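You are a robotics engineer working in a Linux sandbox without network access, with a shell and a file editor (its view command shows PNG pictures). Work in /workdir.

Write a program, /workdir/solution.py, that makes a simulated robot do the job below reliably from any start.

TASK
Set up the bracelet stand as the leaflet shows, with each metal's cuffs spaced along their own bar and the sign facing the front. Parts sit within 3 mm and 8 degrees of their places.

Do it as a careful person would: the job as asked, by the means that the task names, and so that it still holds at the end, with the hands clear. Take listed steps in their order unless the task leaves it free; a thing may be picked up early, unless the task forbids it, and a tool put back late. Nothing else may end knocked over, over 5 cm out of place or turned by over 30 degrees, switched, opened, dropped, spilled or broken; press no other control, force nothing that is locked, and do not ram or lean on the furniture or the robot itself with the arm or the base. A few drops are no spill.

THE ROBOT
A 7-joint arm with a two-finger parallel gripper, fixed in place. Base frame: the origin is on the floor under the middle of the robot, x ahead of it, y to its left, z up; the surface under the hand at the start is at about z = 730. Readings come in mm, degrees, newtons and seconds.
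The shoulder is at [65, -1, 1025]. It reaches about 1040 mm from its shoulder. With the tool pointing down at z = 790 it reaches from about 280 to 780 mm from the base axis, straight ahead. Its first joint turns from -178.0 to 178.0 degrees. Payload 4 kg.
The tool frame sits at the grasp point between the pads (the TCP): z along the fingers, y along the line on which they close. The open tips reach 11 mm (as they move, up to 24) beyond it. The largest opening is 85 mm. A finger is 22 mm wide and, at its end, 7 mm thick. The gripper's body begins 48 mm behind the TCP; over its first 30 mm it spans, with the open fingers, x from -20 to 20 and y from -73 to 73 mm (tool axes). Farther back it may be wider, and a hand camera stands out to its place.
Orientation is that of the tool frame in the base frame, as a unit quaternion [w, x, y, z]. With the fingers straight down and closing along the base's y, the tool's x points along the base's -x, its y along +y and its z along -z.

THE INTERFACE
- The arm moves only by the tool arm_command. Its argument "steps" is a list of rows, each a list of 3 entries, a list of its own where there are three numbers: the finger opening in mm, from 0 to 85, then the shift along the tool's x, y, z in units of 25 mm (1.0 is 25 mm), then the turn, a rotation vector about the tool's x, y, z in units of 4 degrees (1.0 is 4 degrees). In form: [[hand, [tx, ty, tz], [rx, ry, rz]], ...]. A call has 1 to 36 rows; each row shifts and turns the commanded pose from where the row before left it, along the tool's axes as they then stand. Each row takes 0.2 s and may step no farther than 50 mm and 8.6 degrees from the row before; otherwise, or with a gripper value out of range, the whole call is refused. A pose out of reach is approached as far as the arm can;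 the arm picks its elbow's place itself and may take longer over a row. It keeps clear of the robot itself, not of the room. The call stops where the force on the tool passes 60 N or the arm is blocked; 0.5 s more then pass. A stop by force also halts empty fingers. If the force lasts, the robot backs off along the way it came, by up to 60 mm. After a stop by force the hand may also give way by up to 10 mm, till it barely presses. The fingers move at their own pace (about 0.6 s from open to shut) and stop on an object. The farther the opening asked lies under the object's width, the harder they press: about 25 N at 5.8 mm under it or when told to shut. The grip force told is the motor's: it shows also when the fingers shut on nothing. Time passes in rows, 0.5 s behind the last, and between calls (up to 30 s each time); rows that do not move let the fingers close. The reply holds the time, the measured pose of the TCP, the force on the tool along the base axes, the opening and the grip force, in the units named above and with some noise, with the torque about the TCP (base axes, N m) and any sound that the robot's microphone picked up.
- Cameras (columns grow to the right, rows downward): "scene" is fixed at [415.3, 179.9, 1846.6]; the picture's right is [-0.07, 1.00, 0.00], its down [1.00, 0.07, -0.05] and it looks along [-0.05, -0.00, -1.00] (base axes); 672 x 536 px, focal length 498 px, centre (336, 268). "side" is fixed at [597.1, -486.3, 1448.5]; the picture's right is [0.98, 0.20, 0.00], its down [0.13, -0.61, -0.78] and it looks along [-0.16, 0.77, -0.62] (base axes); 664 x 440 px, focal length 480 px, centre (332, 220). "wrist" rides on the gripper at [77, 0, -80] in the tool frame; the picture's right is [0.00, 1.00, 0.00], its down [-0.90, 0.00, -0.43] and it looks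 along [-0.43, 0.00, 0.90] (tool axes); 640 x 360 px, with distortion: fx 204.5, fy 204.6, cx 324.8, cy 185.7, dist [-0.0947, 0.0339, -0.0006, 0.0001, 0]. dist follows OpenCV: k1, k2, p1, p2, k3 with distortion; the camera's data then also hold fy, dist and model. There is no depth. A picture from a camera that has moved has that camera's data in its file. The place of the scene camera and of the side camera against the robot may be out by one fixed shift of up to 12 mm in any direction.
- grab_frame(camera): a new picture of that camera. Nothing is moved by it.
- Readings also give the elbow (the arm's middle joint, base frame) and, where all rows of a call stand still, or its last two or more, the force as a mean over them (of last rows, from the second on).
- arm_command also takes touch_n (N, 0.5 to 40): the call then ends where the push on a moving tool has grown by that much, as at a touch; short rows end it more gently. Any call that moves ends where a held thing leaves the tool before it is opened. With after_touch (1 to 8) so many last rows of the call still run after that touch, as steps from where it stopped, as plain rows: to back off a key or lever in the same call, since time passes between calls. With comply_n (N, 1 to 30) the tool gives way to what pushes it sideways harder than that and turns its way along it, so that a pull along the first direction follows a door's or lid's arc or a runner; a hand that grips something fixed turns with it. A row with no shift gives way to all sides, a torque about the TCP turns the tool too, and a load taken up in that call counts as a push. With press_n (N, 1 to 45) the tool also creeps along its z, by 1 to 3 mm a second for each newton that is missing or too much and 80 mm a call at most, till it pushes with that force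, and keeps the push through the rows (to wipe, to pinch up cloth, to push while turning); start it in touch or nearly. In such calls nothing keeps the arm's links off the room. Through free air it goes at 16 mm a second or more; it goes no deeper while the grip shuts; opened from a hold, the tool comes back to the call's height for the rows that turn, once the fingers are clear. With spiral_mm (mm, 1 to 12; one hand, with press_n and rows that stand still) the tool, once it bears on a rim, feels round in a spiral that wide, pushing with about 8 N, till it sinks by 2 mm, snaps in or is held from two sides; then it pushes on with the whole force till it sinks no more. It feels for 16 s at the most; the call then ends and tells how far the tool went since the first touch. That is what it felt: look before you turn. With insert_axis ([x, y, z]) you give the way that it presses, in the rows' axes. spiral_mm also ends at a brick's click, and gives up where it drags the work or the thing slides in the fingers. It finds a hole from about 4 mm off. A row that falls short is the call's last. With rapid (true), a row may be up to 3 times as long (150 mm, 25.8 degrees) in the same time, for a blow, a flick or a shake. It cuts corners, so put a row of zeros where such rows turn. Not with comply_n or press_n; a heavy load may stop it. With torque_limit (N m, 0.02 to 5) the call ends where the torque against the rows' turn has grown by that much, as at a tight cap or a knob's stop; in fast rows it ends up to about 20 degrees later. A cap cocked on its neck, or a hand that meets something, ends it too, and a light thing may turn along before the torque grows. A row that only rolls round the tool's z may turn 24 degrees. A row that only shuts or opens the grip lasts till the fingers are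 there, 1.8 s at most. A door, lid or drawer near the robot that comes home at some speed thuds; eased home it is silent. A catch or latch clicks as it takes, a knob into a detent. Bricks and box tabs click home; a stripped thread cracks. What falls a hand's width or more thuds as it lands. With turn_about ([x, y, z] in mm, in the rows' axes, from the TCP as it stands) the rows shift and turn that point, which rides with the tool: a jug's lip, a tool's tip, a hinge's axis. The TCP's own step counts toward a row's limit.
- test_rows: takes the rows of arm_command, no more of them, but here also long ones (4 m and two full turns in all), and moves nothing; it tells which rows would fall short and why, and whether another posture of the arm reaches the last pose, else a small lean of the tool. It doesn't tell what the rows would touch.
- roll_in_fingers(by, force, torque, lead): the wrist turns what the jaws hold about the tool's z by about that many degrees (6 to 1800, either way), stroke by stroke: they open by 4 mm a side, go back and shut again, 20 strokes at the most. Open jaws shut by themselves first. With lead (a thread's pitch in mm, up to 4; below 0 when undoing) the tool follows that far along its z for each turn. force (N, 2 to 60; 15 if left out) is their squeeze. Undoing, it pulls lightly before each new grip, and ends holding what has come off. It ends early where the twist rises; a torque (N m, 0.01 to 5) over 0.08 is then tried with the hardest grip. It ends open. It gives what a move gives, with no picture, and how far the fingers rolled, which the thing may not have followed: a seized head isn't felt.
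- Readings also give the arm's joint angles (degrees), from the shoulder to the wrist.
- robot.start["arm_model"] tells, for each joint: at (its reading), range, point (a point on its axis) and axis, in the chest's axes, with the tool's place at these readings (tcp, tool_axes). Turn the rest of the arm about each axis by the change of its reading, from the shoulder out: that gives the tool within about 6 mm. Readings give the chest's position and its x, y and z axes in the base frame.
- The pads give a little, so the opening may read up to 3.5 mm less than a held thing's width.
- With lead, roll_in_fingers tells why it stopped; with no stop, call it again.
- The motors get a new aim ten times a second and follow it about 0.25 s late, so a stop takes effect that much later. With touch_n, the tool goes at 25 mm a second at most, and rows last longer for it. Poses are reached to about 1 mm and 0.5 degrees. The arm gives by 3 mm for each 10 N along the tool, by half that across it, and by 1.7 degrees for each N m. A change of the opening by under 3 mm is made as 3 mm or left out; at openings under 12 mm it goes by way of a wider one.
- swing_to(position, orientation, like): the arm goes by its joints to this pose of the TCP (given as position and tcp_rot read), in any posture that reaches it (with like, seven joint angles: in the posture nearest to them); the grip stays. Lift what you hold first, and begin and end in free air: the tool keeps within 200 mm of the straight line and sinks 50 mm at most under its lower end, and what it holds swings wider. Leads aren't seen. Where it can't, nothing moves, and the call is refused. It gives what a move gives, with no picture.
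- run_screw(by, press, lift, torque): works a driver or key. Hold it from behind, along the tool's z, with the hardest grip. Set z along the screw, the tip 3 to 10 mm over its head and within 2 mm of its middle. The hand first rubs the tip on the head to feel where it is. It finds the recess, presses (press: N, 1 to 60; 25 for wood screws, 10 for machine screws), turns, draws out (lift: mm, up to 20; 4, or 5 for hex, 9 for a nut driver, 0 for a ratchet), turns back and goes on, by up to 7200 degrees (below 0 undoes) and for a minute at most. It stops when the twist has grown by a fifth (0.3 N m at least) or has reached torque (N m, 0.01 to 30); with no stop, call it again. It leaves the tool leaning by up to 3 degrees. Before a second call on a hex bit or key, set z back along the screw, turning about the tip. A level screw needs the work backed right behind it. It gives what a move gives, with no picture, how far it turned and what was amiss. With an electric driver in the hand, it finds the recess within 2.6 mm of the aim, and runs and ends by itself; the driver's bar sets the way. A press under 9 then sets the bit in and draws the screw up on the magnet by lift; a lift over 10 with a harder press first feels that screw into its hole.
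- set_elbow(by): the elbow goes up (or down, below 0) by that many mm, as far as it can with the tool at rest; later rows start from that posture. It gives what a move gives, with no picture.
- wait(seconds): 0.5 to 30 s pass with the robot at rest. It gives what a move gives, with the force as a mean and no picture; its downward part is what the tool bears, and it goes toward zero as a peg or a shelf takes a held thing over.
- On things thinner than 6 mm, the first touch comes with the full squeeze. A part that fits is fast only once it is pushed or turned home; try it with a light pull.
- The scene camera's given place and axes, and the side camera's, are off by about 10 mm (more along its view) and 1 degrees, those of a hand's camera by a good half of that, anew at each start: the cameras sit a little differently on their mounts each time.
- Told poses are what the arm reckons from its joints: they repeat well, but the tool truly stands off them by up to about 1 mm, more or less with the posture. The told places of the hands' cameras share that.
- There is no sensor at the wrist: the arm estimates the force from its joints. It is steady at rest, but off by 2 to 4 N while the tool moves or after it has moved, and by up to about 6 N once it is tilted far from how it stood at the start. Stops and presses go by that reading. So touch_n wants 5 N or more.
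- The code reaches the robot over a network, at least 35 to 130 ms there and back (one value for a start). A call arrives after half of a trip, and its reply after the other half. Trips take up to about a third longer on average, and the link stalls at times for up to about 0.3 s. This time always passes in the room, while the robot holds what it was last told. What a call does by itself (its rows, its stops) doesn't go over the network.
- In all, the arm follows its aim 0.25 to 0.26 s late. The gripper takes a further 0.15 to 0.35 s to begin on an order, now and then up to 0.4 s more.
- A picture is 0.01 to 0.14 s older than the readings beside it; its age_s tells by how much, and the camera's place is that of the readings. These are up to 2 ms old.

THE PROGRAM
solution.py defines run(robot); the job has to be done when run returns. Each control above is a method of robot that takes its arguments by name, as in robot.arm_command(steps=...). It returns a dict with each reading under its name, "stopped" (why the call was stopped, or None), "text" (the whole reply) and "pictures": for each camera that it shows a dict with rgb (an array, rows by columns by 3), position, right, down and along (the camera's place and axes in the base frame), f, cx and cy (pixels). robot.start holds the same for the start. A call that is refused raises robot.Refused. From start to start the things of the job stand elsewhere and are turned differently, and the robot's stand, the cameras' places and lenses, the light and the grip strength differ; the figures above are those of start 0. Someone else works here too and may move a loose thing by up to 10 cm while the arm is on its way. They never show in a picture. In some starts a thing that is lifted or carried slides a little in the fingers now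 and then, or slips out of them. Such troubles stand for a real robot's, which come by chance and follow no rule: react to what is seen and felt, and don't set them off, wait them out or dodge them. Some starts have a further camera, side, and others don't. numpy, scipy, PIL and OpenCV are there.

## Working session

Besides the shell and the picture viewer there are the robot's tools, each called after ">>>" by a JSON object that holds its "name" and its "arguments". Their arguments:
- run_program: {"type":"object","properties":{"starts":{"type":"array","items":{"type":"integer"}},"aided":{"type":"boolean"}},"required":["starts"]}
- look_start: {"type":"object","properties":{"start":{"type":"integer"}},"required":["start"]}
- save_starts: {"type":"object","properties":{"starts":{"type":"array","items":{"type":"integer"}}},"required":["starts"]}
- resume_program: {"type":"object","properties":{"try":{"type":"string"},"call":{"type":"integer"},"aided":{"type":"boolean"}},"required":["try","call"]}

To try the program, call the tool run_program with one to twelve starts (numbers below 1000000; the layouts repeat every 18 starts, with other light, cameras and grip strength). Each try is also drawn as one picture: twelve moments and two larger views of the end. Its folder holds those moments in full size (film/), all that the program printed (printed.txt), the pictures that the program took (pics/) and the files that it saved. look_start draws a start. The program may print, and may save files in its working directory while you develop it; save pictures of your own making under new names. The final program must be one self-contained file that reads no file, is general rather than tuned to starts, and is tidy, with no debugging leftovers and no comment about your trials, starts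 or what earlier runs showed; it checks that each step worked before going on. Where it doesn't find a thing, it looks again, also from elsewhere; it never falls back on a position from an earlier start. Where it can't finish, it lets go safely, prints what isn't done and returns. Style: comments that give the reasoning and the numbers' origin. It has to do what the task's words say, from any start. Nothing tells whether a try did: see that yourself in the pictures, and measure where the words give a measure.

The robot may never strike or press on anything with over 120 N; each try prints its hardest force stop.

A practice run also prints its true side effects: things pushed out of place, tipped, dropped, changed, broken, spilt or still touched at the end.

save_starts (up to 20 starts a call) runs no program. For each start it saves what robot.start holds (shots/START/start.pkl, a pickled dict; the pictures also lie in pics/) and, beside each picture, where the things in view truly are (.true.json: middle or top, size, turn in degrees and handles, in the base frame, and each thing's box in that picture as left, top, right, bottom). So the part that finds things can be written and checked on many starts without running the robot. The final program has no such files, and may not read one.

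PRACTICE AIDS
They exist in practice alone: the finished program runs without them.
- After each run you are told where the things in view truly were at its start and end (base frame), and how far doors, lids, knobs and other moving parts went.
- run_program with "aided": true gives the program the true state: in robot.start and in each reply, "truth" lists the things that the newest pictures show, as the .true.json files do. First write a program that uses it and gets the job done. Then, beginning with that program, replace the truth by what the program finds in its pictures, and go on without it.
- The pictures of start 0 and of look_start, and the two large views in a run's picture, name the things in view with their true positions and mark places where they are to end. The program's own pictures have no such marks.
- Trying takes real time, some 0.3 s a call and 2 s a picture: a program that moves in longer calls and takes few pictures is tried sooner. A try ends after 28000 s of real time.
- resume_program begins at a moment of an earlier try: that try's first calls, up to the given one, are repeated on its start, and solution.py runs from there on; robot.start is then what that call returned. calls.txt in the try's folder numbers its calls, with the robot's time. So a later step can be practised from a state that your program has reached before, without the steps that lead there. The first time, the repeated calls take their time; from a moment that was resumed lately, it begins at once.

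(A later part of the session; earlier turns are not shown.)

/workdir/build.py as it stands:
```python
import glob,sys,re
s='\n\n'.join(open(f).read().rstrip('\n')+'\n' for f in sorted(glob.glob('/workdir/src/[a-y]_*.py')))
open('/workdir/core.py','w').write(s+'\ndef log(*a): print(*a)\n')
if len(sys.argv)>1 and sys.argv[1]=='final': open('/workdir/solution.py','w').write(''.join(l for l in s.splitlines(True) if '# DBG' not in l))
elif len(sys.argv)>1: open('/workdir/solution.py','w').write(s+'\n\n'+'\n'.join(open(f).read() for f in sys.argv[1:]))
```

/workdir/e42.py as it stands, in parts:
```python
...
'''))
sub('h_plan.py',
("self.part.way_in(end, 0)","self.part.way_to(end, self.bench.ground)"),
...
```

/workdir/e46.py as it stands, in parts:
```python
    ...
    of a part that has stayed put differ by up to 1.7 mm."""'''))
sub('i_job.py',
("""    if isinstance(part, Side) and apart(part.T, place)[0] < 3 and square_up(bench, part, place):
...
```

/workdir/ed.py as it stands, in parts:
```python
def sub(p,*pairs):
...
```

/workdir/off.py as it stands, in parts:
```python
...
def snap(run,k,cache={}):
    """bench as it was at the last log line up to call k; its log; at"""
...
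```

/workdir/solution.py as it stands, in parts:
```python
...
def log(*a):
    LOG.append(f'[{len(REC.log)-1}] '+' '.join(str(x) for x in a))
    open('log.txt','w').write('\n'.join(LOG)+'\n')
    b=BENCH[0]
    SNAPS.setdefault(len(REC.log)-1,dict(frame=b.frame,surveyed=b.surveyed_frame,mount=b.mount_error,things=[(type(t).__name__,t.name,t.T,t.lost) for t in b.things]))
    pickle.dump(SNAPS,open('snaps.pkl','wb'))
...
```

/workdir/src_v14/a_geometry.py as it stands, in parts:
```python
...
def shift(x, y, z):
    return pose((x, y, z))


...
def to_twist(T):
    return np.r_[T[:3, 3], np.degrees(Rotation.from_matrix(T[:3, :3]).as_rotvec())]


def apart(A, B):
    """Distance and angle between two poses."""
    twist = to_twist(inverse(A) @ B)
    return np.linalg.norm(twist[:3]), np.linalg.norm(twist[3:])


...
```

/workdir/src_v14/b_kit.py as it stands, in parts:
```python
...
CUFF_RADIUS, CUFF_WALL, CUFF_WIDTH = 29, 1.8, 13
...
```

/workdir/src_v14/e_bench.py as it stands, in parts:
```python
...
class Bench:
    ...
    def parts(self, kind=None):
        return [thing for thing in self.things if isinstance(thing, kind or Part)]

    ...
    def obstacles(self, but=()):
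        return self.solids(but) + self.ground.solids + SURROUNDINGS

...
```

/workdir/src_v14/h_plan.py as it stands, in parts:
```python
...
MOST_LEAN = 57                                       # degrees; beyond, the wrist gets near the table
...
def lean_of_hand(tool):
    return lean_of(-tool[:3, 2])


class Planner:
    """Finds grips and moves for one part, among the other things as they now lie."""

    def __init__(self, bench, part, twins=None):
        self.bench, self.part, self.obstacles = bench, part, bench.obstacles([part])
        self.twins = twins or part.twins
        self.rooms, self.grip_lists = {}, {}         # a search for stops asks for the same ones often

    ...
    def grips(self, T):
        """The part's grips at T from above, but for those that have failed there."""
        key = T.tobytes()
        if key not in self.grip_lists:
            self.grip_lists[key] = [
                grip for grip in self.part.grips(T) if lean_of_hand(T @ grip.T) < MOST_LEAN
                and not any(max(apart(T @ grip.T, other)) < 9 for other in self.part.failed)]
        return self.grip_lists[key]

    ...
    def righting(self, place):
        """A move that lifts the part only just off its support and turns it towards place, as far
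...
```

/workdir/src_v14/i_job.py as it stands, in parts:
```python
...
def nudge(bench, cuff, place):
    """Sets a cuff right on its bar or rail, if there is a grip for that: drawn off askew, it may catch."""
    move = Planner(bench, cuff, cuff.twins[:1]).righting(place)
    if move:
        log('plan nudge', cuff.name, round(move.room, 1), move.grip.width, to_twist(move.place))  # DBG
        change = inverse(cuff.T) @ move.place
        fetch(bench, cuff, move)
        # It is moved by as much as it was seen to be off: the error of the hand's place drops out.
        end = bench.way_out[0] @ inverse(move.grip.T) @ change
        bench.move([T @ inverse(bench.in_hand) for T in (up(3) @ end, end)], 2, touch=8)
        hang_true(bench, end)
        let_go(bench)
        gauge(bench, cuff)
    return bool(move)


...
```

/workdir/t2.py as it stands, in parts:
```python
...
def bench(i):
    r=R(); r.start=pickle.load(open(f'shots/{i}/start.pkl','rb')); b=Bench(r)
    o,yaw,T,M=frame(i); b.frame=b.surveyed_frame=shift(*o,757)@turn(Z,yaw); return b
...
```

```bash
cd /workdir && cat src/e_bench.py src/d_arm.py
```

```text
# ---------------------------------------------------------------- the bench

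class Bench:
    """What is known of the table, and looks and moves in the stand's frame."""

    def __init__(self, robot):
        self.robot, self.arm = robot, Arm(robot)
        self.told_mount = inverse(self.arm.tool) @ told_pose(robot.start["pictures"]["wrist"])
        self.mount_error = np.eye(4)
        self.frame = self.surveyed_frame = None      # the stand's frame in the robot's
        self.things, self.ground = [], Ground()
        self.held = self.grip = None                 # the part in the fingers, and how it was taken
        self.in_hand = self.as_seen = None           # its pose in the tool, and as the camera has it
        self.load = self.way_out = None              # points that it takes up; the tool's first path

    @property
    def tool(self):
        return inverse(self.frame) @ self.arm.tool

    @property
    def mount(self):
        return self.told_mount @ self.mount_error

    def parts(self, kind=None):
        return [thing for thing in self.things if isinstance(thing, kind or Part)]

    def solids(self, but=()):
        """The solids of all loose things whose places are known."""
        if self.held:
            self.held.T = self.tool @ self.in_hand
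        return [s for thing in self.things if thing not in but for s in thing.solids()]

    def obstacles(self, but=()):
        return self.solids(but) + self.ground.solids + SURROUNDINGS

    def hazards(self):
        """What the travelling hand keeps clear of: a lost part may stand anywhere on the table."""
        heights = [min(2 * thing.shape.radius, 150) for thing in self.things if thing.lost]
        layer = [box((0, 0, MAT_Z), (3000, 3000, 2 * max(heights)))] if heights else []
        return self.obstacles([self.held]) + layer

    # ------------------------------------------------------------ looking

    def picture(self, camera="wrist"):
        picture = self.robot.grab_frame(camera=camera)["pictures"][camera]
        if camera == "wrist":                        # fresher than the reading after the last move
            self.arm.tool = told_pose(picture) @ inverse(self.told_mount)
        return picture

    def view(self, picture, tool=None):
        """The hand camera's picture in the stand's frame; with tool, the view it would have there."""
        if tool is None:
            tool = inverse(self.frame) @ told_pose(picture) @ inverse(self.told_mount)
        fingers = [s.moved(tool) for s in hand_solids(round(self.arm.width))]
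        return View(picture, tool @ self.mount, fingers)

    def look(self):
        """Takes a picture, and sets the frame right for this spot by the mat and board in it.

        The tool truly stands up to 1 mm off its told pose, and differently in each posture.
        """
        picture = self.picture()
        self.frame = self.surveyed_frame
        T = fit(self.ground, np.eye(4), [self.view(picture)], self.solids(),
                (0.7, 0.7, 0.7, 0.1, 0.1, 0.1), self.tool, (3, 2, 1.5))[0]
        self.frame = self.surveyed_frame @ T
        return self.view(picture)

    def viewpoint(self, target, distance, yaw, tilt=0):
        """The tool's pose that has the target a little over the picture's middle, off the fingers."""
        T = hand_down(yaw, tilt)
        return pose(target - apply(T @ self.mount, distance * unit(np.array([0, -0.15, 1])))) @ T

    def calibrate(self, pictures, shape, mount_too=False):
        """Finds the frame and the camera's error on its mount together, from a shape at its origin.

        Each picture may also be off by a shift of its own, the arm's error in that posture.
        Returns the share of the edge points that ended on edges.
        """
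        count = len(pictures)
        mount = np.repeat((8, 1) if mount_too else (0.01, 0.01), 3)
        sigma = np.r_[20, 20, 3, 0.1, 0.1, 3, mount, np.full(3 * count, 0.4)]
        unknown, start, mount_start = np.zeros(len(sigma)), self.surveyed_frame, self.mount_error
        self.frame = start
        for reach in (12, 9, 6, 4, 2.5, 1.5, 1.5):
            gains, offsets, seen = [], [], 0
            for k, picture in enumerate(pictures):
                view = self.view(picture)
                view.camera = shift(*-unknown[12 + 3 * k:15 + 3 * k]) @ view.camera
                rows = view.outline(shape, np.eye(4))
                rows = rows[view.unhidden(rows[:, :3], self.solids() + self.ground.solids)]
                found, offset, gain = view.match(rows, reach)
                points, gain = rows[found, :3], gain[found]
                gains.append(np.hstack([twist_gain(points, gain, np.eye(4)),
                                        -twist_gain(points, gain, view.camera),
                                        np.kron(np.eye(count)[k], gain)]))
                offsets.append(offset[found])
                seen += len(rows)
            offsets = np.concatenate(offsets)
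            unknown += robust_step(np.vstack(gains), offsets, sigma, unknown, reach)
            self.frame = self.surveyed_frame = start @ from_twist(unknown[:6])
            self.mount_error = mount_start @ from_twist(unknown[6:12])
        return np.sum(np.abs(offsets) < 1) / max(seen, 1)

    # ------------------------------------------------------------ moving

    def posture(self, T, spare=1):
        return self.arm.posture(self.frame @ T, spare)

    def room(self, poses, opening, obstacles, load=(), spacing=8, enough=20):
        """The least clearance of the hand, and of the points that it carries, at these poses."""
        points = np.vstack([hand_skin(round(opening), spacing), *load])
        for T in poses:
            enough = clearance(apply(T, points), obstacles, enough)
        return enough

    def fingers_hold(self, grip):
        """The pads give, so that the opening reads up to 3.5 mm less than what they hold."""
        gone = "left the tool" in (self.arm.reading["stopped"] or "")
        return not gone and max(grip.width - 4.5, 1) < self.arm.width < grip.width + 2

    def move(self, path, step, touch=None):
        """Goes through the poses of path; with touch (N), returns whether it met something.

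        The force is only an estimate, and a part that has wedged often comes free as the hand
        gives way. So a touch counts only if it comes again.
        """
        options = {"touch_n": touch} if touch else {}
        path = [self.arm.tool] + [self.frame @ T for T in path]
        stopped = self.arm.follow(path[1:], step, **options)
        if stopped and touch and (not self.held or self.fingers_hold(self.grip)):
            log('  touch', self.tool[:3, 3], self.arm.reading['ft_force'])  # DBG
            stopped = self.arm.follow(rest_of(path, self.arm.tool), min(step, 3), **options)
        if self.held and not self.fingers_hold(self.grip):
            part, self.held = self.held, None
            part.T, part.lost = self.tool @ self.in_hand, True
            raise Trouble(f"the {part.name} slipped out of the fingers")
        if stopped and not touch:
            raise Trouble(f"the arm stopped on its way: {stopped}")
        return bool(stopped)

    def raised(self, T, height):
        """T lifted to that height, or as near it as the arm reaches, and the joint angles there.

        Far out, the arm gets higher with the fingers pointing outwards.
        """
        lift, origin = max(height - T[2, 3], 0), pose(T[:3, 3])
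        outwards = unit(np.cross(T[:3, 3] - inverse(self.frame)[:3, 3], Z))
        for less, tilt in itertools.product(np.arange(0, lift, 15), (0, 8, 16, 24)):
            if tilt < (lift - less) / 2:
                lifted = up(lift - less) @ origin @ turn(outwards, tilt) @ inverse(origin) @ T
                joints = self.posture(lifted, spare=0.3)
                if joints is not None:
                    return lifted, joints
        return T, self.arm.solve(self.frame @ T)

    def route(self, goal, opening):
        """Up, across and down to goal: the lowest such way that is clear, or None.

        The way across is even in the joint angles, so the wrist never turns the wrong way round.
        Empty fingers change to the opening on it, so they need room both before and after that.
        """
        obstacles = self.hazards()
        openings, load = ([self.arm.width], [self.load]) if self.held else ([self.arm.width, opening], [])

        def room_at(poses):
            return min(self.room(poses, width, obstacles, load) for width in openings)

        best = (5, None)                             # less room than 5 mm is no way at all
        for height in range(int(min(self.tool[2, 3], goal[2, 3])), 420, 15):
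            (a, joints_a), (b, joints_b) = self.raised(self.tool, height), self.raised(goal, height)
            if joints_a is None or joints_b is None:
                break
            count = 2 + int(np.dot(apart(a, b), (1, 3)) / 20)
            across = [inverse(self.frame) @ self.arm.forward(joints)[0]
                      for joints in np.linspace(joints_a, joints_b, count)[1:-1]]
            room = room_at([a, b])
            if room > best[0]:
                room = min(room, room_at([a, *across]))
            if room > best[0]:
                best = (room, [a, *across, b, goal])
            if room >= 15:                           # covers the corners that the arm cuts
                break
        return best[1]

    def straighten(self):
        """Rows leave the posture to the arm. If it has left the plain one, it takes that up again."""
        if not self.arm.is_plain():
            log('  straighten', self.arm.reading['joint angles'])  # DBG
            self.move([up(max(320 - self.tool[2, 3], 0)) @ self.tool], 30)
            self.arm.face(self.arm.azimuth())

    def travel(self, goal, opening=0):
        """Takes the hand to goal, with a halt over the start and over the goal."""
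        for _ in range(2):
            self.straighten()
            route = self.route(goal, opening)
            if route is None:
                raise Trouble("there is no clear way for the hand")
            lifted, *across, _ = route
            step = 30 if self.held else 45
            if apart(lifted, self.tool)[0] > 3:
                self.move([lifted], step)
            self.arm.opening = float(opening)
            self.move(across, step)
            if apart(goal, self.tool)[0] > 3 and self.arm.is_plain():
                self.move([goal], step)
            self.arm.raise_elbow()
            if self.arm.is_plain() and apart(goal, self.tool)[0] < 8:
                return
        raise Trouble("the arm does not get to where it is needed")

    def visit(self, viewpoints):
        """Travels to the first of the viewpoints that it can get to; tells if there was one."""
        obstacles = self.hazards()
        clear = (T for T in viewpoints if self.posture(T, spare=1.5) is not None
                 and self.room([up(height) @ T for height in (0, 40, 80)], 85, obstacles) > 15)
        for T in itertools.islice(clear, 6):
            try:
                self.travel(T, 85)
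                return True
            except Trouble:
                log('  visit fails', T[:3, 3], self.arm.reading['stopped'])  # DBG
                if self.arm.reading["stopped"]:      # it met something that is not known: keep away
                    self.arm.follow([up(40) @ self.arm.tool], 12)
                    break
        return False
# ---------------------------------------------------------------- the arm

class Arm:
    """Kinematics and motion, in the robot's frame."""

    def __init__(self, robot):
        self.robot, self.reading = robot, robot.start
        model = robot.start["arm_model"]
        chest = pose(robot.start["chest position"], np.transpose(robot.start["chest axes"]))
        self.zero, self.limits = np.array(model["at"]), np.array(model["range"])
        self.points = apply(chest, model["point"])
        self.axes = unit(np.array(model["axis"]) @ chest[:3, :3].T)
        axes = Rotation.from_matrix(np.transpose(model["tool_axes"])).as_matrix()
        self.tool_at_zero = chest @ pose(model["tcp"], axes)
        self.wrist_length = np.linalg.norm(self.points[5] - self.tool_at_zero[:3, 3])
        self.tool = pose(robot.start["position"], self.tool_at_zero[:3, :3])
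        self.opening = 85

    @property
    def width(self):
        return self.reading["gripper_width"]

    def note(self, reading):
        w, x, y, z = reading["tcp_rot"]
        self.reading = reading
        self.tool = pose(reading["position"], Rotation.from_quat([x, y, z, w]).as_matrix())

    def forward(self, joints):
        """The tool's pose at these joint angles, and a point and the direction of each axis."""
        T, points, axes = np.eye(4), [], []
        for point, axis, angle in zip(self.points, self.axes, joints - self.zero):
            points.append(apply(T, point))
            axes.append(T[:3, :3] @ axis)
            R = turn(axis, angle)[:3, :3]
            T = T @ pose(point - R @ point, R)
        return T @ self.tool_at_zero, np.array(points), np.array(axes)

    def solve(self, T):
        """Joint angles for T with the elbow up (third joint at zero), limits aside; or None."""
        wrist = apply(T, (0, 0, -self.wrist_length)) - self.points[0]
        swing = np.degrees(np.arctan2(wrist[1], wrist[0]))
        yaw = np.degrees(np.arctan2(T[1, 1], T[0, 1])) + 90
        joints, free = np.array([swing, 30, 0, 90, 0, 60, yaw - swing]), [0, 1, 3, 4, 5, 6]
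        for _ in range(25):
            now, points, axes = self.forward(joints)
            spin = cv2.Rodrigues(T[:3, :3] @ now[:3, :3].T)[0].ravel()
            error = np.r_[T[:3, 3] - now[:3, 3], 300 * spin]
            if np.linalg.norm(error) < 0.05:
                return (joints + 180) % 360 - 180
            J = np.vstack([np.cross(axes, now[:3, 3] - points).T, 300 * axes.T])[:, free]
            step = np.degrees(np.linalg.solve(J.T @ J + 50 * np.eye(6), J.T @ error))
            joints[free] += step * min(1, 25 / np.abs(step).max())
        return None

    def posture(self, T, spare=1):
        """Joint angles for T, if it is reached with that share of the usual room to the limits."""
        joints = self.solve(T)
        if joints is None:
            return None
        low, high = (self.limits + spare * np.outer([10, 10, 0, 0, 60, 6, 15], (1, -1))).T
        # Elbow and wrist stay bent: through a straight wrist the arm flips into another posture.
        low[3], low[5] = 22, 4 + spare * max(6, 0.2 * abs(joints[4]) - 2)
        high[3] -= 10 * max(spare - 1, 0)            # some places near the base need the elbow's full bend
        return joints if np.all((low <= joints) & (joints <= high)) else None

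    def is_plain(self):
        joints = self.reading["joint angles"]
        return abs(joints[2]) < 45 and joints[5] > 0

    def azimuth(self):
        return np.degrees(np.arctan2(self.tool[1, 3], self.tool[0, 3]))

    def face(self, azimuth):
        """Takes up a plain posture high over the table: elbow up, camera away from the base."""
        for radius, height, tilt in itertools.product((470, 530), (330, 390), (0, 15)):
            T = turn(Z, azimuth) @ shift(radius, 0, TABLE_HEIGHT + height) @ hand_down(0, tilt)
            x, y, z, w = Rotation.from_matrix(T[:3, :3]).as_quat().tolist()
            try:
                self.note(self.robot.swing_to(position=T[:3, 3].tolist(), orientation=[w, x, y, z],
                                              like=self.solve(T).tolist()))
            except self.robot.Refused:
                continue
            return not self.reading["stopped"]
        return False

    def send(self, poses, **options):
        """One row for each pose. Returns why the arm stopped on the way, or None.

        Rows start from the measured pose, which makes up for the friction that has left the tool
        some tenths of a mm beside its last aim.
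        """
        for first in range(0, len(poses), 36):
            path = ([self.tool] + poses)[first:first + 37]
            twists = [to_twist(inverse(a) @ b) for a, b in zip(path, path[1:])]
            rows = [[self.opening, (t[:3] / 25).tolist(), (t[3:] / 4).tolist()] for t in twists]
            self.note(self.robot.arm_command(steps=rows, **options))
            if self.reading["stopped"]:
                break
        return self.reading["stopped"]

    def follow(self, path, step, **options):
        """Goes through the poses of path by up to step mm a row, starting and ending gently."""
        path = [self.tool] + list(path)
        rows_needed = [max(d / step, a / min(7, step / 4), 1e-6)
                       for d, a in (apart(a, b) for a, b in zip(path, path[1:]))]
        marks = np.r_[0, np.cumsum(rows_needed)]
        ramp = 3 if step > 12 else 1
        count = next(n for n in itertools.count(1)
                     if sum(min(k + 1, n - k, ramp) for k in range(n)) >= marks[-1] * ramp)
        speeds = np.array([min(k + 1, count - k, ramp) for k in range(count)], float)
        poses = []
        for mark in np.cumsum(speeds) / speeds.sum() * marks[-1]:
            k = min(np.searchsorted(marks, mark), len(path) - 1) - 1
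            poses.append(between(path[k], path[k + 1], (mark - marks[k]) / rows_needed[k]))
        return self.send(poses, **options)

    def raise_elbow(self):
        """Rows that turn the wrist let the elbow drift aside; the plans count on it being up."""
        if abs(self.reading["joint angles"][2]) > 25:
            self.note(self.robot.set_elbow(by=60))

    def set_fingers(self, opening):
        self.opening = float(opening)
        return self.send([self.tool])
```

```bash
cd /workdir && cat > e47.py <<'EOF'
from ed import sub
sub('h_plan.py',
('''    def __init__(self, bench, part, twins=None):
        self.bench, self.part, self.obstacles = bench, part, bench.obstacles([part])
        self.twins = twins or part.twins
''','''    def __init__(self, bench, part, twins=None, width=None):
        self.bench, self.part, self.obstacles = bench, part, bench.obstacles([part])
        self.twins, self.width = twins or part.twins, width          # with a width, only grips of that width
'''),
('''                grip for grip in self.part.grips(T) if lean_of_hand(T @ grip.T) < MOST_LEAN
                and not any(''','''                grip for grip in self.part.grips(T)
                if self.width in (None, grip.width) and lean_of_hand(T @ grip.T) < MOST_LEAN
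                and not any('''))
sub('i_job.py',
('''    move = Planner(bench, cuff, cuff.twins[:1]).righting(place)
    if move:
''','''    move = (Planner(bench, cuff, cuff.twins[:1], CUFF_WIDTH).righting(place)     # edge to edge is the surest
            or Planner(bench, cuff, cuff.twins[:1]).righting(place))
    if move:
'''))
EOF
python3 e47.py && python3 build.py dbg.py x_run.py && cat > t96.py <<'EOF'
from off import *
for run,k,u in (('056_start3',263,0),):
    b,lg,at=snap(run,k)
    place=shift(u,62,105.8)
    c=min(b.parts(Cuff),key=lambda c:apart(c.T,place)[0])
    for w in (CUFF_WIDTH,None):
        t=time.time(); m=Planner(b,c,c.twins[:1],w).righting(place); print(w,m and (m.room,m.grip.width,to_twist(m.place)),time.time()-t)
EOF
OMP_NUM_THREADS=1 python3 t96.py; python3 names.py | grep -v "unused local"; awk 'length>110 && !/# DBG/' src/*.py
```

```text
13 (np.float64(4.032210194082494), 13, array([  0. ,  62. , 105.8,  -0. ,  -0. ,  -0. ])) 0.5714268684387207
None (np.float64(4.032210194082494), 13, array([  0. ,  62. , 105.8,  -0. ,  -0. ,  -0. ])) 0.5713808536529541
unused globals ['run']
unused methods []
stored never loaded []
```

```bash
cd /workdir && python3 build.py final && wc -l solution.py && grep -c "DBG\|log(" solution.py; python3 -c "import solution"
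```

```text
2469 solution.py
2
```

>>> {"name": "run_program", "arguments": {"starts": [172,173,174,175,176,177,178,179,180,181,182,183]}}

```text
start 172: the program ran to its end; ended at 1470 s after 754 calls; force stops 0; side effects: none; picture: runs/057_start172/film.png
truly, at the start (base frame, mm): stepped side middle [491.0, 284.0, 811.0], turned -90.0 degrees; stepped side middle [491.0, 236.0, 811.0], turned -90.0 degrees; velvet bar middle [481.0, 184.0, 751.0], turned 0.0 degrees; velvet bar middle [481.0, 129.0, 751.0], turned 0.0 degrees; velvet bar middle [481.0, 74.0, 751.0], turned 0.0 degrees; copper cuff middle [451.0, -428.0, 776.0], turned -90.0 degrees; copper cuff middle [351.0, -380.0, 776.0], turned -90.0 degrees; copper cuff middle [551.0, -476.0, 776.0], turned -90.0 degrees; brass cuff middle [351.0, -476.0, 776.0], turned -90.0 degrees; brass cuff middle [451.0, -380.0, 776.0], turned -90.0 degrees; brass cuff middle [551.0, -428.0, 776.0], turned -90.0 degrees; aluminium cuff middle [551.0, -380.0, 776.0], turned -90.0 degrees; aluminium cuff middle [451.0, -476.0, 776.0], turned -90.0 degrees; aluminium cuff middle [351.0, -428.0, 776.0], turned -90.0 degrees; shop sign middle [319.0, 144.0, 760.0], turned -90.0 degrees; ring post middle [629.0, -291.0, 767.0], turned -18.0 degrees
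truly, at the end (base frame, mm): stepped side middle [421.0, 7.0, 816.0], turned -90.0 degrees; stepped side middle [421.0, -193.0, 816.0], turned -90.0 degrees; velvet bar middle [483.0, -93.0, 878.0], turned -90.0 degrees; velvet bar middle [421.0, -94.0, 848.0], turned -90.0 degrees; velvet bar middle [359.0, -94.0, 818.0], turned -90.0 degrees; copper cuff middle [359.0, -93.0, 805.0], turned -90.0 degrees; copper cuff middle [359.0, -38.0, 805.0], turned -90.0 degrees; copper cuff middle [359.0, -148.0, 805.0], turned -90.0 degrees; brass cuff middle [421.0, -38.0, 835.0], turned -90.0 degrees; brass cuff middle [421.0, -93.0, 835.0], turned -89.0 degrees; brass cuff middle [420.0, -148.0, 835.0], turned -90.0 degrees; aluminium cuff middle [483.0, -148.0, 865.0], turned -90.0 degrees; aluminium cuff middle [483.0, -94.0, 865.0], turned -90.0 degrees; aluminium cuff middle [483.0, -38.0, 865.0], turned -90.0 degrees; shop sign middle [317.0, -94.0, 765.0], turned -90.0 degrees; ring post middle [381.0, -253.0, 782.0], turned -179.0 degrees
The stand is set up.

start 173: the program ran to its end; ended at 1303 s after 683 calls; force stops 0; side effects: none; picture: runs/057_start173/film.png
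truly, at the start (base frame, mm): stepped side middle [441.0, 184.0, 811.0], turned -90.0 degrees; stepped side middle [441.0, 136.0, 811.0], turned -90.0 degrees; velvet bar middle [431.0, 84.0, 751.0], turned 0.0 degrees; velvet bar middle [431.0, 29.0, 751.0], turned 0.0 degrees; velvet bar middle [431.0, -26.0, 751.0], turned 0.0 degrees; copper cuff middle [401.0, -528.0, 776.0], turned -90.0 degrees; copper cuff middle [301.0, -480.0, 776.0], turned -90.0 degrees; copper cuff middle [501.0, -576.0, 776.0], turned -90.0 degrees; brass cuff middle [301.0, -576.0, 776.0], turned -90.0 degrees; brass cuff middle [401.0, -480.0, 776.0], turned -90.0 degrees; brass cuff middle [501.0, -528.0, 776.0], turned -90.0 degrees; aluminium cuff middle [501.0, -480.0, 776.0], turned -90.0 degrees; aluminium cuff middle [401.0, -576.0, 776.0], turned -90.0 degrees; aluminium cuff middle [301.0, -528.0, 776.0], turned -90.0 degrees; shop sign middle [269.0, 44.0, 760.0], turned -90.0 degrees; ring post middle [589.0, 3.0, 767.0], turned 102.0 degrees
truly, at the end (base frame, mm): stepped side middle [371.0, -93.0, 816.0], turned -90.0 degrees; stepped side middle [371.0, -293.0, 816.0], turned -90.0 degrees; velvet bar middle [433.0, -194.0, 878.0], turned -90.0 degrees; velvet bar middle [371.0, -194.0, 848.0], turned -90.0 degrees; velvet bar middle [309.0, -193.0, 818.0], turned -90.0 degrees; copper cuff middle [309.0, -194.0, 805.0], turned -90.0 degrees; copper cuff middle [309.0, -139.0, 805.0], turned -90.0 degrees; copper cuff middle [309.0, -248.0, 805.0], turned -89.0 degrees; brass cuff middle [371.0, -138.0, 835.0], turned -90.0 degrees; brass cuff middle [371.0, -193.0, 835.0], turned -90.0 degrees; brass cuff middle [371.0, -248.0, 835.0], turned -89.0 degrees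; aluminium cuff middle [433.0, -248.0, 865.0], turned -90.0 degrees; aluminium cuff middle [432.0, -193.0, 865.0], turned -90.0 degrees; aluminium cuff middle [433.0, -138.0, 865.0], turned -89.0 degrees; shop sign middle [267.0, -193.0, 765.0], turned -90.0 degrees; ring post middle [331.0, -353.0, 782.0], turned 90.0 degrees
The stand is set up.

start 174: the program ran to its end; ended at 1580 s after 769 calls; force stops 0; side effects: none; picture: runs/057_start174/film.png
truly, at the start (base frame, mm): stepped side middle [441.0, 284.0, 811.0], turned -90.0 degrees; stepped side middle [441.0, 236.0, 811.0], turned -90.0 degrees; velvet bar middle [431.0, 184.0, 751.0], turned 0.0 degrees; velvet bar middle [431.0, 129.0, 751.0], turned 0.0 degrees; velvet bar middle [431.0, 74.0, 751.0], turned 0.0 degrees; copper cuff middle [401.0, -428.0, 776.0], turned -90.0 degrees; copper cuff middle [301.0, -380.0, 776.0], turned -90.0 degrees; copper cuff middle [501.0, -476.0, 776.0], turned -90.0 degrees; brass cuff middle [301.0, -476.0, 776.0], turned -90.0 degrees; brass cuff middle [401.0, -380.0, 776.0], turned -90.0 degrees; brass cuff middle [501.0, -428.0, 776.0], turned -90.0 degrees; aluminium cuff middle [501.0, -380.0, 776.0], turned -90.0 degrees; aluminium cuff middle [401.0, -476.0, 776.0], turned -90.0 degrees; aluminium cuff middle [301.0, -428.0, 776.0], turned -90.0 degrees; shop sign middle [269.0, 144.0, 760.0], turned -90.0 degrees; ring post middle [546.0, -40.0, 776.0], turned -157.0 degrees
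truly, at the end (base frame, mm): stepped side middle [371.0, 7.0, 816.0], turned -90.0 degrees; stepped side middle [371.0, -193.0, 816.0], turned -90.0 degrees; velvet bar middle [433.0, -93.0, 878.0], turned -90.0 degrees; velvet bar middle [371.0, -92.0, 848.0], turned -90.0 degrees; velvet bar middle [309.0, -94.0, 818.0], turned -90.0 degrees; copper cuff middle [309.0, -93.0, 805.0], turned -89.0 degrees; copper cuff middle [309.0, -38.0, 805.0], turned -90.0 degrees; copper cuff middle [309.0, -147.0, 805.0], turned -89.0 degrees; brass cuff middle [371.0, -38.0, 835.0], turned -90.0 degrees; brass cuff middle [371.0, -93.0, 835.0], turned -90.0 degrees; brass cuff middle [371.0, -149.0, 835.0], turned -91.0 degrees; aluminium cuff middle [433.0, -147.0, 865.0], turned -90.0 degrees; aluminium cuff middle [433.0, -93.0, 865.0], turned -90.0 degrees; aluminium cuff middle [433.0, -38.0, 865.0], turned -90.0 degrees; shop sign middle [267.0, -93.0, 765.0], turned -90.0 degrees; ring post middle [331.0, -253.0, 782.0], turned -180.0 degrees
Trouble: the bar slipped out of the fingers.
The stand is set up.

start 175: the program ran to its end; ended at 1148 s after 601 calls; force stops 0; side effects: none; picture: runs/057_start175/film.png
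truly, at the start (base frame, mm): stepped side middle [491.0, 384.0, 811.0], turned -90.0 degrees; stepped side middle [491.0, 336.0, 811.0], turned -90.0 degrees; velvet bar middle [481.0, 284.0, 751.0], turned 0.0 degrees; velvet bar middle [481.0, 229.0, 751.0], turned 0.0 degrees; velvet bar middle [481.0, 174.0, 751.0], turned 0.0 degrees; copper cuff middle [451.0, -328.0, 776.0], turned -90.0 degrees; copper cuff middle [351.0, -280.0, 776.0], turned -90.0 degrees; copper cuff middle [551.0, -376.0, 776.0], turned -90.0 degrees; brass cuff middle [351.0, -376.0, 776.0], turned -90.0 degrees; brass cuff middle [451.0, -280.0, 776.0], turned -90.0 degrees; brass cuff middle [551.0, -328.0, 776.0], turned -90.0 degrees; aluminium cuff middle [551.0, -280.0, 776.0], turned -90.0 degrees; aluminium cuff middle [451.0, -376.0, 776.0], turned -90.0 degrees; aluminium cuff middle [351.0, -328.0, 776.0], turned -90.0 degrees; shop sign middle [319.0, 244.0, 760.0], turned -90.0 degrees; ring post middle [585.0, -73.0, 776.0], turned 81.0 degrees
truly, at the end (base frame, mm): stepped side middle [421.0, 107.0, 816.0], turned -90.0 degrees; stepped side middle [421.0, -93.0, 816.0], turned -90.0 degrees; velvet bar middle [483.0, 7.0, 878.0], turned -90.0 degrees; velvet bar middle [421.0, 7.0, 848.0], turned -90.0 degrees; velvet bar middle [359.0, 8.0, 818.0], turned -90.0 degrees; copper cuff middle [359.0, 7.0, 805.0], turned -90.0 degrees; copper cuff middle [359.0, 63.0, 805.0], turned -89.0 degrees; copper cuff middle [359.0, -48.0, 805.0], turned -90.0 degrees; brass cuff middle [420.0, 63.0, 835.0], turned -90.0 degrees; brass cuff middle [421.0, 7.0, 835.0], turned -90.0 degrees; brass cuff middle [421.0, -48.0, 835.0], turned -90.0 degrees; aluminium cuff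 middle [483.0, -49.0, 865.0], turned -90.0 degrees; aluminium cuff middle [483.0, 7.0, 865.0], turned -90.0 degrees; aluminium cuff middle [483.0, 62.0, 865.0], turned -90.0 degrees; shop sign middle [317.0, 7.0, 765.0], turned -90.0 degrees; ring post middle [381.0, -153.0, 782.0], turned 90.0 degrees
The stand is set up.

start 176: the program ran to its end; ended at 1218 s after 649 calls; force stops 0; side effects: none; picture: runs/057_start176/film.png
truly, at the start (base frame, mm): stepped side middle [111.0, 654.0, 811.0], turned -45.0 degrees; stepped side middle [145.0, 620.0, 811.0], turned -45.0 degrees; velvet bar middle [175.0, 576.0, 751.0], turned 45.0 degrees; velvet bar middle [214.0, 537.0, 751.0], turned 45.0 degrees; velvet bar middle [252.0, 499.0, 751.0], turned 45.0 degrees; copper cuff middle [586.0, 122.0, 776.0], turned -45.0 degrees; copper cuff middle [482.0, 86.0, 776.0], turned -45.0 degrees; copper cuff middle [691.0, 159.0, 776.0], turned -45.0 degrees; brass cuff middle [549.0, 18.0, 776.0], turned -45.0 degrees; brass cuff middle [552.0, 156.0, 776.0], turned -45.0 degrees; brass cuff middle [657.0, 193.0, 776.0], turned -45.0 degrees; aluminium cuff middle [623.0, 227.0, 776.0], turned -45.0 degrees; aluminium cuff middle [620.0, 88.0, 776.0], turned -45.0 degrees; aluminium cuff middle [515.0, 52.0, 776.0], turned -45.0 degrees; shop sign middle [88.0, 433.0, 760.0], turned -45.0 degrees; ring post middle [641.0, 345.0, 767.0], turned 140.0 degrees
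truly, at the end (base frame, mm): stepped side middle [258.0, 409.0, 816.0], turned -45.0 degrees; stepped side middle [399.0, 267.0, 816.0], turned -45.0 degrees; velvet bar middle [373.0, 381.0, 878.0], turned 135.0 degrees; velvet bar middle [328.0, 338.0, 848.0], turned 135.0 degrees; velvet bar middle [284.0, 294.0, 818.0], turned 135.0 degrees; copper cuff middle [283.0, 294.0, 805.0], turned -45.0 degrees; copper cuff middle [245.0, 333.0, 805.0], turned -45.0 degrees; copper cuff middle [322.0, 255.0, 805.0], turned -45.0 degrees; brass cuff middle [289.0, 377.0, 835.0], turned -45.0 degrees; brass cuff middle [328.0, 338.0, 835.0], turned -44.0 degrees; brass cuff middle [367.0, 299.0, 835.0], turned -45.0 degrees; aluminium cuff middle [411.0, 343.0, 865.0], turned -45.0 degrees; aluminium cuff middle [372.0, 381.0, 865.0], turned -45.0 degrees; aluminium cuff middle [334.0, 421.0, 865.0], turned -45.0 degrees; shop sign middle [255.0, 264.0, 765.0], turned -45.0 degrees; ring post middle [413.0, 196.0, 782.0], turned 45.0 degrees
Trouble: the bar is not where it was.
The stand is set up.

start 177: the program ran to its end; ended at 1150 s after 624 calls; force stops 0; side effects: none; picture: runs/057_start177/film.png
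truly, at the start (base frame, mm): stepped side middle [441.0, 284.0, 811.0], turned -90.0 degrees; stepped side middle [441.0, 236.0, 811.0], turned -90.0 degrees; velvet bar middle [431.0, 184.0, 751.0], turned 0.0 degrees; velvet bar middle [431.0, 129.0, 751.0], turned 0.0 degrees; velvet bar middle [431.0, 74.0, 751.0], turned 0.0 degrees; copper cuff middle [401.0, -428.0, 776.0], turned -90.0 degrees; copper cuff middle [301.0, -380.0, 776.0], turned -90.0 degrees; copper cuff middle [501.0, -476.0, 776.0], turned -90.0 degrees; brass cuff middle [301.0, -476.0, 776.0], turned -90.0 degrees; brass cuff middle [401.0, -380.0, 776.0], turned -90.0 degrees; brass cuff middle [501.0, -428.0, 776.0], turned -90.0 degrees; aluminium cuff middle [501.0, -380.0, 776.0], turned -90.0 degrees; aluminium cuff middle [401.0, -476.0, 776.0], turned -90.0 degrees; aluminium cuff middle [301.0, -428.0, 776.0], turned -90.0 degrees; shop sign middle [269.0, 144.0, 760.0], turned -90.0 degrees; ring post middle [572.0, -155.0, 767.0], turned -123.0 degrees
truly, at the end (base frame, mm): stepped side middle [371.0, 7.0, 816.0], turned -90.0 degrees; stepped side middle [372.0, -193.0, 816.0], turned -90.0 degrees; velvet bar middle [433.0, -93.0, 878.0], turned -90.0 degrees; velvet bar middle [371.0, -93.0, 848.0], turned -90.0 degrees; velvet bar middle [309.0, -92.0, 818.0], turned -90.0 degrees; copper cuff middle [309.0, -93.0, 805.0], turned -90.0 degrees; copper cuff middle [310.0, -38.0, 805.0], turned -90.0 degrees; copper cuff middle [309.0, -148.0, 805.0], turned -89.0 degrees; brass cuff middle [372.0, -37.0, 835.0], turned -89.0 degrees; brass cuff middle [372.0, -92.0, 835.0], turned -90.0 degrees; brass cuff middle [371.0, -147.0, 835.0], turned -89.0 degrees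; aluminium cuff middle [433.0, -148.0, 865.0], turned -90.0 degrees; aluminium cuff middle [433.0, -92.0, 865.0], turned -90.0 degrees; aluminium cuff middle [433.0, -38.0, 865.0], turned -90.0 degrees; shop sign middle [267.0, -93.0, 765.0], turned -90.0 degrees; ring post middle [331.0, -253.0, 782.0], turned -90.0 degrees
The stand is set up.

start 178: the program ran to its end; ended at 1223 s after 615 calls; force stops 0; side effects: none; picture: runs/057_start178/film.png
truly, at the start (base frame, mm): stepped side middle [491.0, 284.0, 811.0], turned -90.0 degrees; stepped side middle [491.0, 236.0, 811.0], turned -90.0 degrees; velvet bar middle [481.0, 184.0, 751.0], turned 0.0 degrees; velvet bar middle [481.0, 129.0, 751.0], turned 0.0 degrees; velvet bar middle [481.0, 74.0, 751.0], turned 0.0 degrees; copper cuff middle [451.0, -428.0, 776.0], turned -90.0 degrees; copper cuff middle [351.0, -380.0, 776.0], turned -90.0 degrees; copper cuff middle [551.0, -476.0, 776.0], turned -90.0 degrees; brass cuff middle [351.0, -476.0, 776.0], turned -90.0 degrees; brass cuff middle [451.0, -380.0, 776.0], turned -90.0 degrees; brass cuff middle [551.0, -428.0, 776.0], turned -90.0 degrees; aluminium cuff middle [551.0, -380.0, 776.0], turned -90.0 degrees; aluminium cuff middle [451.0, -476.0, 776.0], turned -90.0 degrees; aluminium cuff middle [351.0, -428.0, 776.0], turned -90.0 degrees; shop sign middle [319.0, 144.0, 760.0], turned -90.0 degrees; ring post middle [270.0, -212.0, 767.0], turned -133.0 degrees
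truly, at the end (base frame, mm): stepped side middle [421.0, 7.0, 816.0], turned -90.0 degrees; stepped side middle [421.0, -193.0, 816.0], turned -90.0 degrees; velvet bar middle [483.0, -93.0, 878.0], turned -90.0 degrees; velvet bar middle [421.0, -92.0, 848.0], turned -90.0 degrees; velvet bar middle [359.0, -93.0, 818.0], turned -90.0 degrees; copper cuff middle [359.0, -92.0, 805.0], turned -89.0 degrees; copper cuff middle [359.0, -38.0, 805.0], turned -89.0 degrees; copper cuff middle [358.0, -147.0, 805.0], turned -90.0 degrees; brass cuff middle [421.0, -37.0, 835.0], turned -89.0 degrees; brass cuff middle [421.0, -92.0, 835.0], turned -90.0 degrees; brass cuff middle [421.0, -148.0, 835.0], turned -90.0 degrees; aluminium cuff middle [483.0, -148.0, 865.0], turned -90.0 degrees; aluminium cuff middle [484.0, -92.0, 865.0], turned -90.0 degrees; aluminium cuff middle [483.0, -37.0, 865.0], turned -90.0 degrees; shop sign middle [317.0, -93.0, 765.0], turned -90.0 degrees; ring post middle [381.0, -253.0, 782.0], turned -91.0 degrees
Trouble: the bar is not where it was.
The stand is set up.

start 179: the program ran to its end; ended at 1148 s after 591 calls; force stops 0; side effects: none; picture: runs/057_start179/film.png
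truly, at the start (base frame, mm): stepped side middle [491.0, 284.0, 811.0], turned -90.0 degrees; stepped side middle [491.0, 236.0, 811.0], turned -90.0 degrees; velvet bar middle [481.0, 184.0, 751.0], turned 0.0 degrees; velvet bar middle [481.0, 129.0, 751.0], turned 0.0 degrees; velvet bar middle [481.0, 74.0, 751.0], turned 0.0 degrees; copper cuff middle [451.0, -428.0, 776.0], turned -90.0 degrees; copper cuff middle [351.0, -380.0, 776.0], turned -90.0 degrees; copper cuff middle [551.0, -476.0, 776.0], turned -90.0 degrees; brass cuff middle [351.0, -476.0, 776.0], turned -90.0 degrees; brass cuff middle [451.0, -380.0, 776.0], turned -90.0 degrees; brass cuff middle [551.0, -428.0, 776.0], turned -90.0 degrees; aluminium cuff middle [551.0, -380.0, 776.0], turned -90.0 degrees; aluminium cuff middle [451.0, -476.0, 776.0], turned -90.0 degrees; aluminium cuff middle [351.0, -428.0, 776.0], turned -90.0 degrees; shop sign middle [319.0, 144.0, 760.0], turned -90.0 degrees; ring post middle [563.0, -249.0, 776.0], turned -131.0 degrees
truly, at the end (base frame, mm): stepped side middle [421.0, 7.0, 816.0], turned -90.0 degrees; stepped side middle [421.0, -193.0, 816.0], turned -90.0 degrees; velvet bar middle [483.0, -92.0, 878.0], turned -90.0 degrees; velvet bar middle [421.0, -93.0, 848.0], turned -90.0 degrees; velvet bar middle [359.0, -92.0, 818.0], turned -90.0 degrees; copper cuff middle [358.0, -93.0, 805.0], turned -89.0 degrees; copper cuff middle [359.0, -39.0, 805.0], turned -90.0 degrees; copper cuff middle [359.0, -148.0, 805.0], turned -90.0 degrees; brass cuff middle [421.0, -37.0, 835.0], turned -89.0 degrees; brass cuff middle [421.0, -92.0, 835.0], turned -90.0 degrees; brass cuff middle [421.0, -148.0, 835.0], turned -90.0 degrees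; aluminium cuff middle [483.0, -148.0, 865.0], turned -90.0 degrees; aluminium cuff middle [483.0, -93.0, 865.0], turned -90.0 degrees; aluminium cuff middle [483.0, -38.0, 865.0], turned -90.0 degrees; shop sign middle [317.0, -93.0, 765.0], turned -90.0 degrees; ring post middle [381.0, -253.0, 782.0], turned -90.0 degrees
The stand is set up.

start 180: the program ran to its end; ended at 1682 s after 821 calls; force stops 0; side effects: none; picture: runs/057_start180/film.png
truly, at the start (base frame, mm): stepped side middle [182.0, 583.0, 811.0], turned -45.0 degrees; stepped side middle [216.0, 549.0, 811.0], turned -45.0 degrees; velvet bar middle [245.0, 506.0, 751.0], turned 45.0 degrees; velvet bar middle [284.0, 467.0, 751.0], turned 45.0 degrees; velvet bar middle [323.0, 428.0, 751.0], turned 45.0 degrees; copper cuff middle [657.0, 52.0, 776.0], turned -45.0 degrees; copper cuff middle [552.0, 15.0, 776.0], turned -45.0 degrees; copper cuff middle [762.0, 88.0, 776.0], turned -45.0 degrees; brass cuff middle [620.0, -53.0, 776.0], turned -45.0 degrees; brass cuff middle [623.0, 86.0, 776.0], turned -45.0 degrees; brass cuff middle [728.0, 122.0, 776.0], turned -45.0 degrees; aluminium cuff middle [694.0, 156.0, 776.0], turned -45.0 degrees; aluminium cuff middle [691.0, 18.0, 776.0], turned -45.0 degrees; aluminium cuff middle [586.0, -19.0, 776.0], turned -45.0 degrees; shop sign middle [159.0, 363.0, 760.0], turned -45.0 degrees; ring post middle [684.0, 219.0, 776.0], turned 79.0 degrees
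truly, at the end (base frame, mm): stepped side middle [328.0, 337.0, 816.0], turned -45.0 degrees; stepped side middle [470.0, 197.0, 816.0], turned -45.0 degrees; velvet bar middle [398.0, 267.0, 848.0], turned -44.0 degrees; velvet bar middle [355.0, 224.0, 818.0], turned 135.0 degrees; velvet bar middle [443.0, 310.0, 878.0], turned 135.0 degrees; copper cuff middle [355.0, 223.0, 805.0], turned -44.0 degrees; copper cuff middle [316.0, 261.0, 805.0], turned -45.0 degrees; copper cuff middle [394.0, 185.0, 805.0], turned -44.0 degrees; brass cuff middle [359.0, 305.0, 835.0], turned -44.0 degrees; brass cuff middle [398.0, 267.0, 835.0], turned -44.0 degrees; brass cuff middle [438.0, 229.0, 835.0], turned -44.0 degrees; aluminium cuff middle [481.0, 272.0, 865.0], turned -45.0 degrees; aluminium cuff middle [443.0, 311.0, 865.0], turned -45.0 degrees; aluminium cuff middle [403.0, 350.0, 865.0], turned -43.0 degrees; shop sign middle [325.0, 193.0, 765.0], turned -45.0 degrees; ring post middle [484.0, 125.0, 782.0], turned -45.0 degrees
Trouble: the bar is not where it was.
Trouble: the bar slipped out of the fingers.
Trouble: the aluminium cuff catches on something.
The stand is set up.

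start 181: the program ran to its end; ended at 1201 s after 625 calls; force stops 0; side effects: none; picture: runs/057_start181/film.png
truly, at the start (base frame, mm): stepped side middle [252.0, 583.0, 811.0], turned -45.0 degrees; stepped side middle [286.0, 549.0, 811.0], turned -45.0 degrees; velvet bar middle [316.0, 506.0, 751.0], turned 45.0 degrees; velvet bar middle [355.0, 467.0, 751.0], turned 45.0 degrees; velvet bar middle [394.0, 428.0, 751.0], turned 45.0 degrees; copper cuff middle [728.0, 52.0, 776.0], turned -45.0 degrees; copper cuff middle [623.0, 15.0, 776.0], turned -45.0 degrees; copper cuff middle [832.0, 88.0, 776.0], turned -45.0 degrees; brass cuff middle [691.0, -53.0, 776.0], turned -45.0 degrees; brass cuff middle [694.0, 86.0, 776.0], turned -45.0 degrees; brass cuff middle [798.0, 122.0, 776.0], turned -45.0 degrees; aluminium cuff middle [764.0, 156.0, 776.0], turned -45.0 degrees; aluminium cuff middle [762.0, 18.0, 776.0], turned -45.0 degrees; aluminium cuff middle [657.0, -19.0, 776.0], turned -45.0 degrees; shop sign middle [230.0, 363.0, 760.0], turned -45.0 degrees; ring post middle [375.0, 148.0, 767.0], turned -104.0 degrees
truly, at the end (base frame, mm): stepped side middle [399.0, 338.0, 816.0], turned -45.0 degrees; stepped side middle [540.0, 196.0, 816.0], turned -45.0 degrees; velvet bar middle [513.0, 311.0, 878.0], turned -45.0 degrees; velvet bar middle [469.0, 267.0, 848.0], turned -45.0 degrees; velvet bar middle [425.0, 224.0, 818.0], turned -45.0 degrees; copper cuff middle [425.0, 224.0, 805.0], turned -43.0 degrees; copper cuff middle [387.0, 262.0, 805.0], turned -44.0 degrees; copper cuff middle [464.0, 184.0, 805.0], turned -45.0 degrees; brass cuff middle [431.0, 305.0, 835.0], turned -45.0 degrees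; brass cuff middle [469.0, 266.0, 835.0], turned -45.0 degrees; brass cuff middle [508.0, 228.0, 835.0], turned -44.0 degrees; aluminium cuff middle [553.0, 272.0, 865.0], turned -44.0 degrees; aluminium cuff middle [513.0, 311.0, 865.0], turned -45.0 degrees; aluminium cuff middle [474.0, 350.0, 865.0], turned -45.0 degrees; shop sign middle [396.0, 194.0, 765.0], turned -45.0 degrees; ring post middle [554.0, 126.0, 782.0], turned 45.0 degrees
The stand is set up.

start 182: the program ran to its end; ended at 1169 s after 638 calls; force stops 0; side effects: none; picture: runs/057_start182/film.png
truly, at the start (base frame, mm): stepped side middle [182.0, 583.0, 811.0], turned -45.0 degrees; stepped side middle [216.0, 549.0, 811.0], turned -45.0 degrees; velvet bar middle [245.0, 506.0, 751.0], turned 45.0 degrees; velvet bar middle [284.0, 467.0, 751.0], turned 45.0 degrees; velvet bar middle [323.0, 428.0, 751.0], turned 45.0 degrees; copper cuff middle [657.0, 52.0, 776.0], turned -45.0 degrees; copper cuff middle [552.0, 15.0, 776.0], turned -45.0 degrees; copper cuff middle [762.0, 88.0, 776.0], turned -45.0 degrees; brass cuff middle [620.0, -53.0, 776.0], turned -45.0 degrees; brass cuff middle [623.0, 86.0, 776.0], turned -45.0 degrees; brass cuff middle [728.0, 122.0, 776.0], turned -45.0 degrees; aluminium cuff middle [694.0, 156.0, 776.0], turned -45.0 degrees; aluminium cuff middle [691.0, 18.0, 776.0], turned -45.0 degrees; aluminium cuff middle [586.0, -19.0, 776.0], turned -45.0 degrees; shop sign middle [159.0, 363.0, 760.0], turned -45.0 degrees; ring post middle [663.0, 230.0, 776.0], turned -20.0 degrees
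truly, at the end (base frame, mm): stepped side middle [328.0, 338.0, 816.0], turned -45.0 degrees; stepped side middle [470.0, 196.0, 816.0], turned -45.0 degrees; velvet bar middle [442.0, 311.0, 878.0], turned -45.0 degrees; velvet bar middle [398.0, 268.0, 848.0], turned -45.0 degrees; velvet bar middle [355.0, 223.0, 818.0], turned -45.0 degrees; copper cuff middle [354.0, 223.0, 805.0], turned -44.0 degrees; copper cuff middle [316.0, 263.0, 805.0], turned -44.0 degrees; copper cuff middle [393.0, 184.0, 805.0], turned -44.0 degrees; brass cuff middle [360.0, 305.0, 835.0], turned -45.0 degrees; brass cuff middle [398.0, 267.0, 835.0], turned -45.0 degrees; brass cuff middle [437.0, 227.0, 835.0], turned -45.0 degrees; aluminium cuff middle [481.0, 272.0, 865.0], turned -44.0 degrees; aluminium cuff middle [443.0, 311.0, 865.0], turned -45.0 degrees; aluminium cuff middle [404.0, 350.0, 865.0], turned -45.0 degrees; shop sign middle [325.0, 193.0, 765.0], turned -45.0 degrees; ring post middle [484.0, 126.0, 782.0], turned -45.0 degrees
The stand is set up.

start 183: the program crashed; ended at 3086 s after 999 calls; force stops 0; side effects: none; picture: runs/057_start183/film.png
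truly, at the start (base frame, mm): stepped side middle [252.0, 654.0, 811.0], turned -45.0 degrees; stepped side middle [286.0, 620.0, 811.0], turned -45.0 degrees; velvet bar middle [316.0, 576.0, 751.0], turned 45.0 degrees; velvet bar middle [355.0, 537.0, 751.0], turned 45.0 degrees; velvet bar middle [394.0, 499.0, 751.0], turned 45.0 degrees; copper cuff middle [728.0, 122.0, 776.0], turned -45.0 degrees; copper cuff middle [623.0, 86.0, 776.0], turned -45.0 degrees; copper cuff middle [832.0, 159.0, 776.0], turned -45.0 degrees; brass cuff middle [691.0, 18.0, 776.0], turned -45.0 degrees; brass cuff middle [694.0, 156.0, 776.0], turned -45.0 degrees; brass cuff middle [798.0, 193.0, 776.0], turned -45.0 degrees; aluminium cuff middle [764.0, 227.0, 776.0], turned -45.0 degrees; aluminium cuff middle [762.0, 88.0, 776.0], turned -45.0 degrees; aluminium cuff middle [657.0, 52.0, 776.0], turned -45.0 degrees; shop sign middle [230.0, 433.0, 760.0], turned -45.0 degrees; ring post middle [593.0, 444.0, 776.0], turned 62.0 degrees
truly, at the end (base frame, mm): stepped side middle [399.0, 408.0, 816.0], turned -45.0 degrees; stepped side middle [629.0, 318.0, 761.0], turned 45.0 degrees; velvet bar middle [316.0, 576.0, 751.0], turned 45.0 degrees; velvet bar middle [355.0, 537.0, 751.0], turned 45.0 degrees; velvet bar middle [506.0, 352.0, 773.0], turned 2.0 degrees; copper cuff middle [728.0, 122.0, 776.0], turned -45.0 degrees; copper cuff middle [623.0, 86.0, 776.0], turned -45.0 degrees; copper cuff middle [832.0, 159.0, 776.0], turned -45.0 degrees; brass cuff middle [691.0, 18.0, 776.0], turned -45.0 degrees; brass cuff middle [694.0, 156.0, 776.0], turned -45.0 degrees; brass cuff middle [798.0, 193.0, 776.0], turned -45.0 degrees; aluminium cuff middle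 [764.0, 227.0, 776.0], turned -45.0 degrees; aluminium cuff middle [762.0, 88.0, 776.0], turned -45.0 degrees; aluminium cuff middle [657.0, 52.0, 776.0], turned -45.0 degrees; shop sign middle [230.0, 433.0, 760.0], turned -45.0 degrees; ring post middle [593.0, 444.0, 776.0], turned 62.0 degrees
Traceback (most recent call last):
  File "solution.py", line 2462, in run
    work(bench, steps)
    ~~~~^^^^^^^^^^^^^^
  File "solution.py", line 2430, in work
    find_all(bench)
    ~~~~~~~~^^^^^^^
  File "solution.py", line 1684, in find_all
    find(bench, lost[0])
    ~~~~^^^^^^^^^^^^^^^^
  File "solution.py", line 1659, in find
    found = (any(still_at(bench, part, T, views) for T in [part.stood_at, *below])
             ~~~^^^^^^^^^^^^^^^^^^^^^^^^^^^^^^^^^^^^^^^^^^^^^^^^^^^^^^^^^^^^^^^^^^
  File "solution.py", line 1659, in <genexpr>
    found = (any(still_at(bench, part, T, views) for T in [part.stood_at, *below])
                 ~~~~~~~~^^^^^^^^^^^^^^^^^^^^^^^
  File "solution.py", line 1647, in still_at
    middle = apply(T, part.shape.middle)
  File "solution.py", line 57, in apply
    return np.asarray(points, float) @ T[:3, :3].T + T[:3, 3]
                                       ~^^^^^^^^
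TypeError: 'NoneType' object is not subscriptable
```

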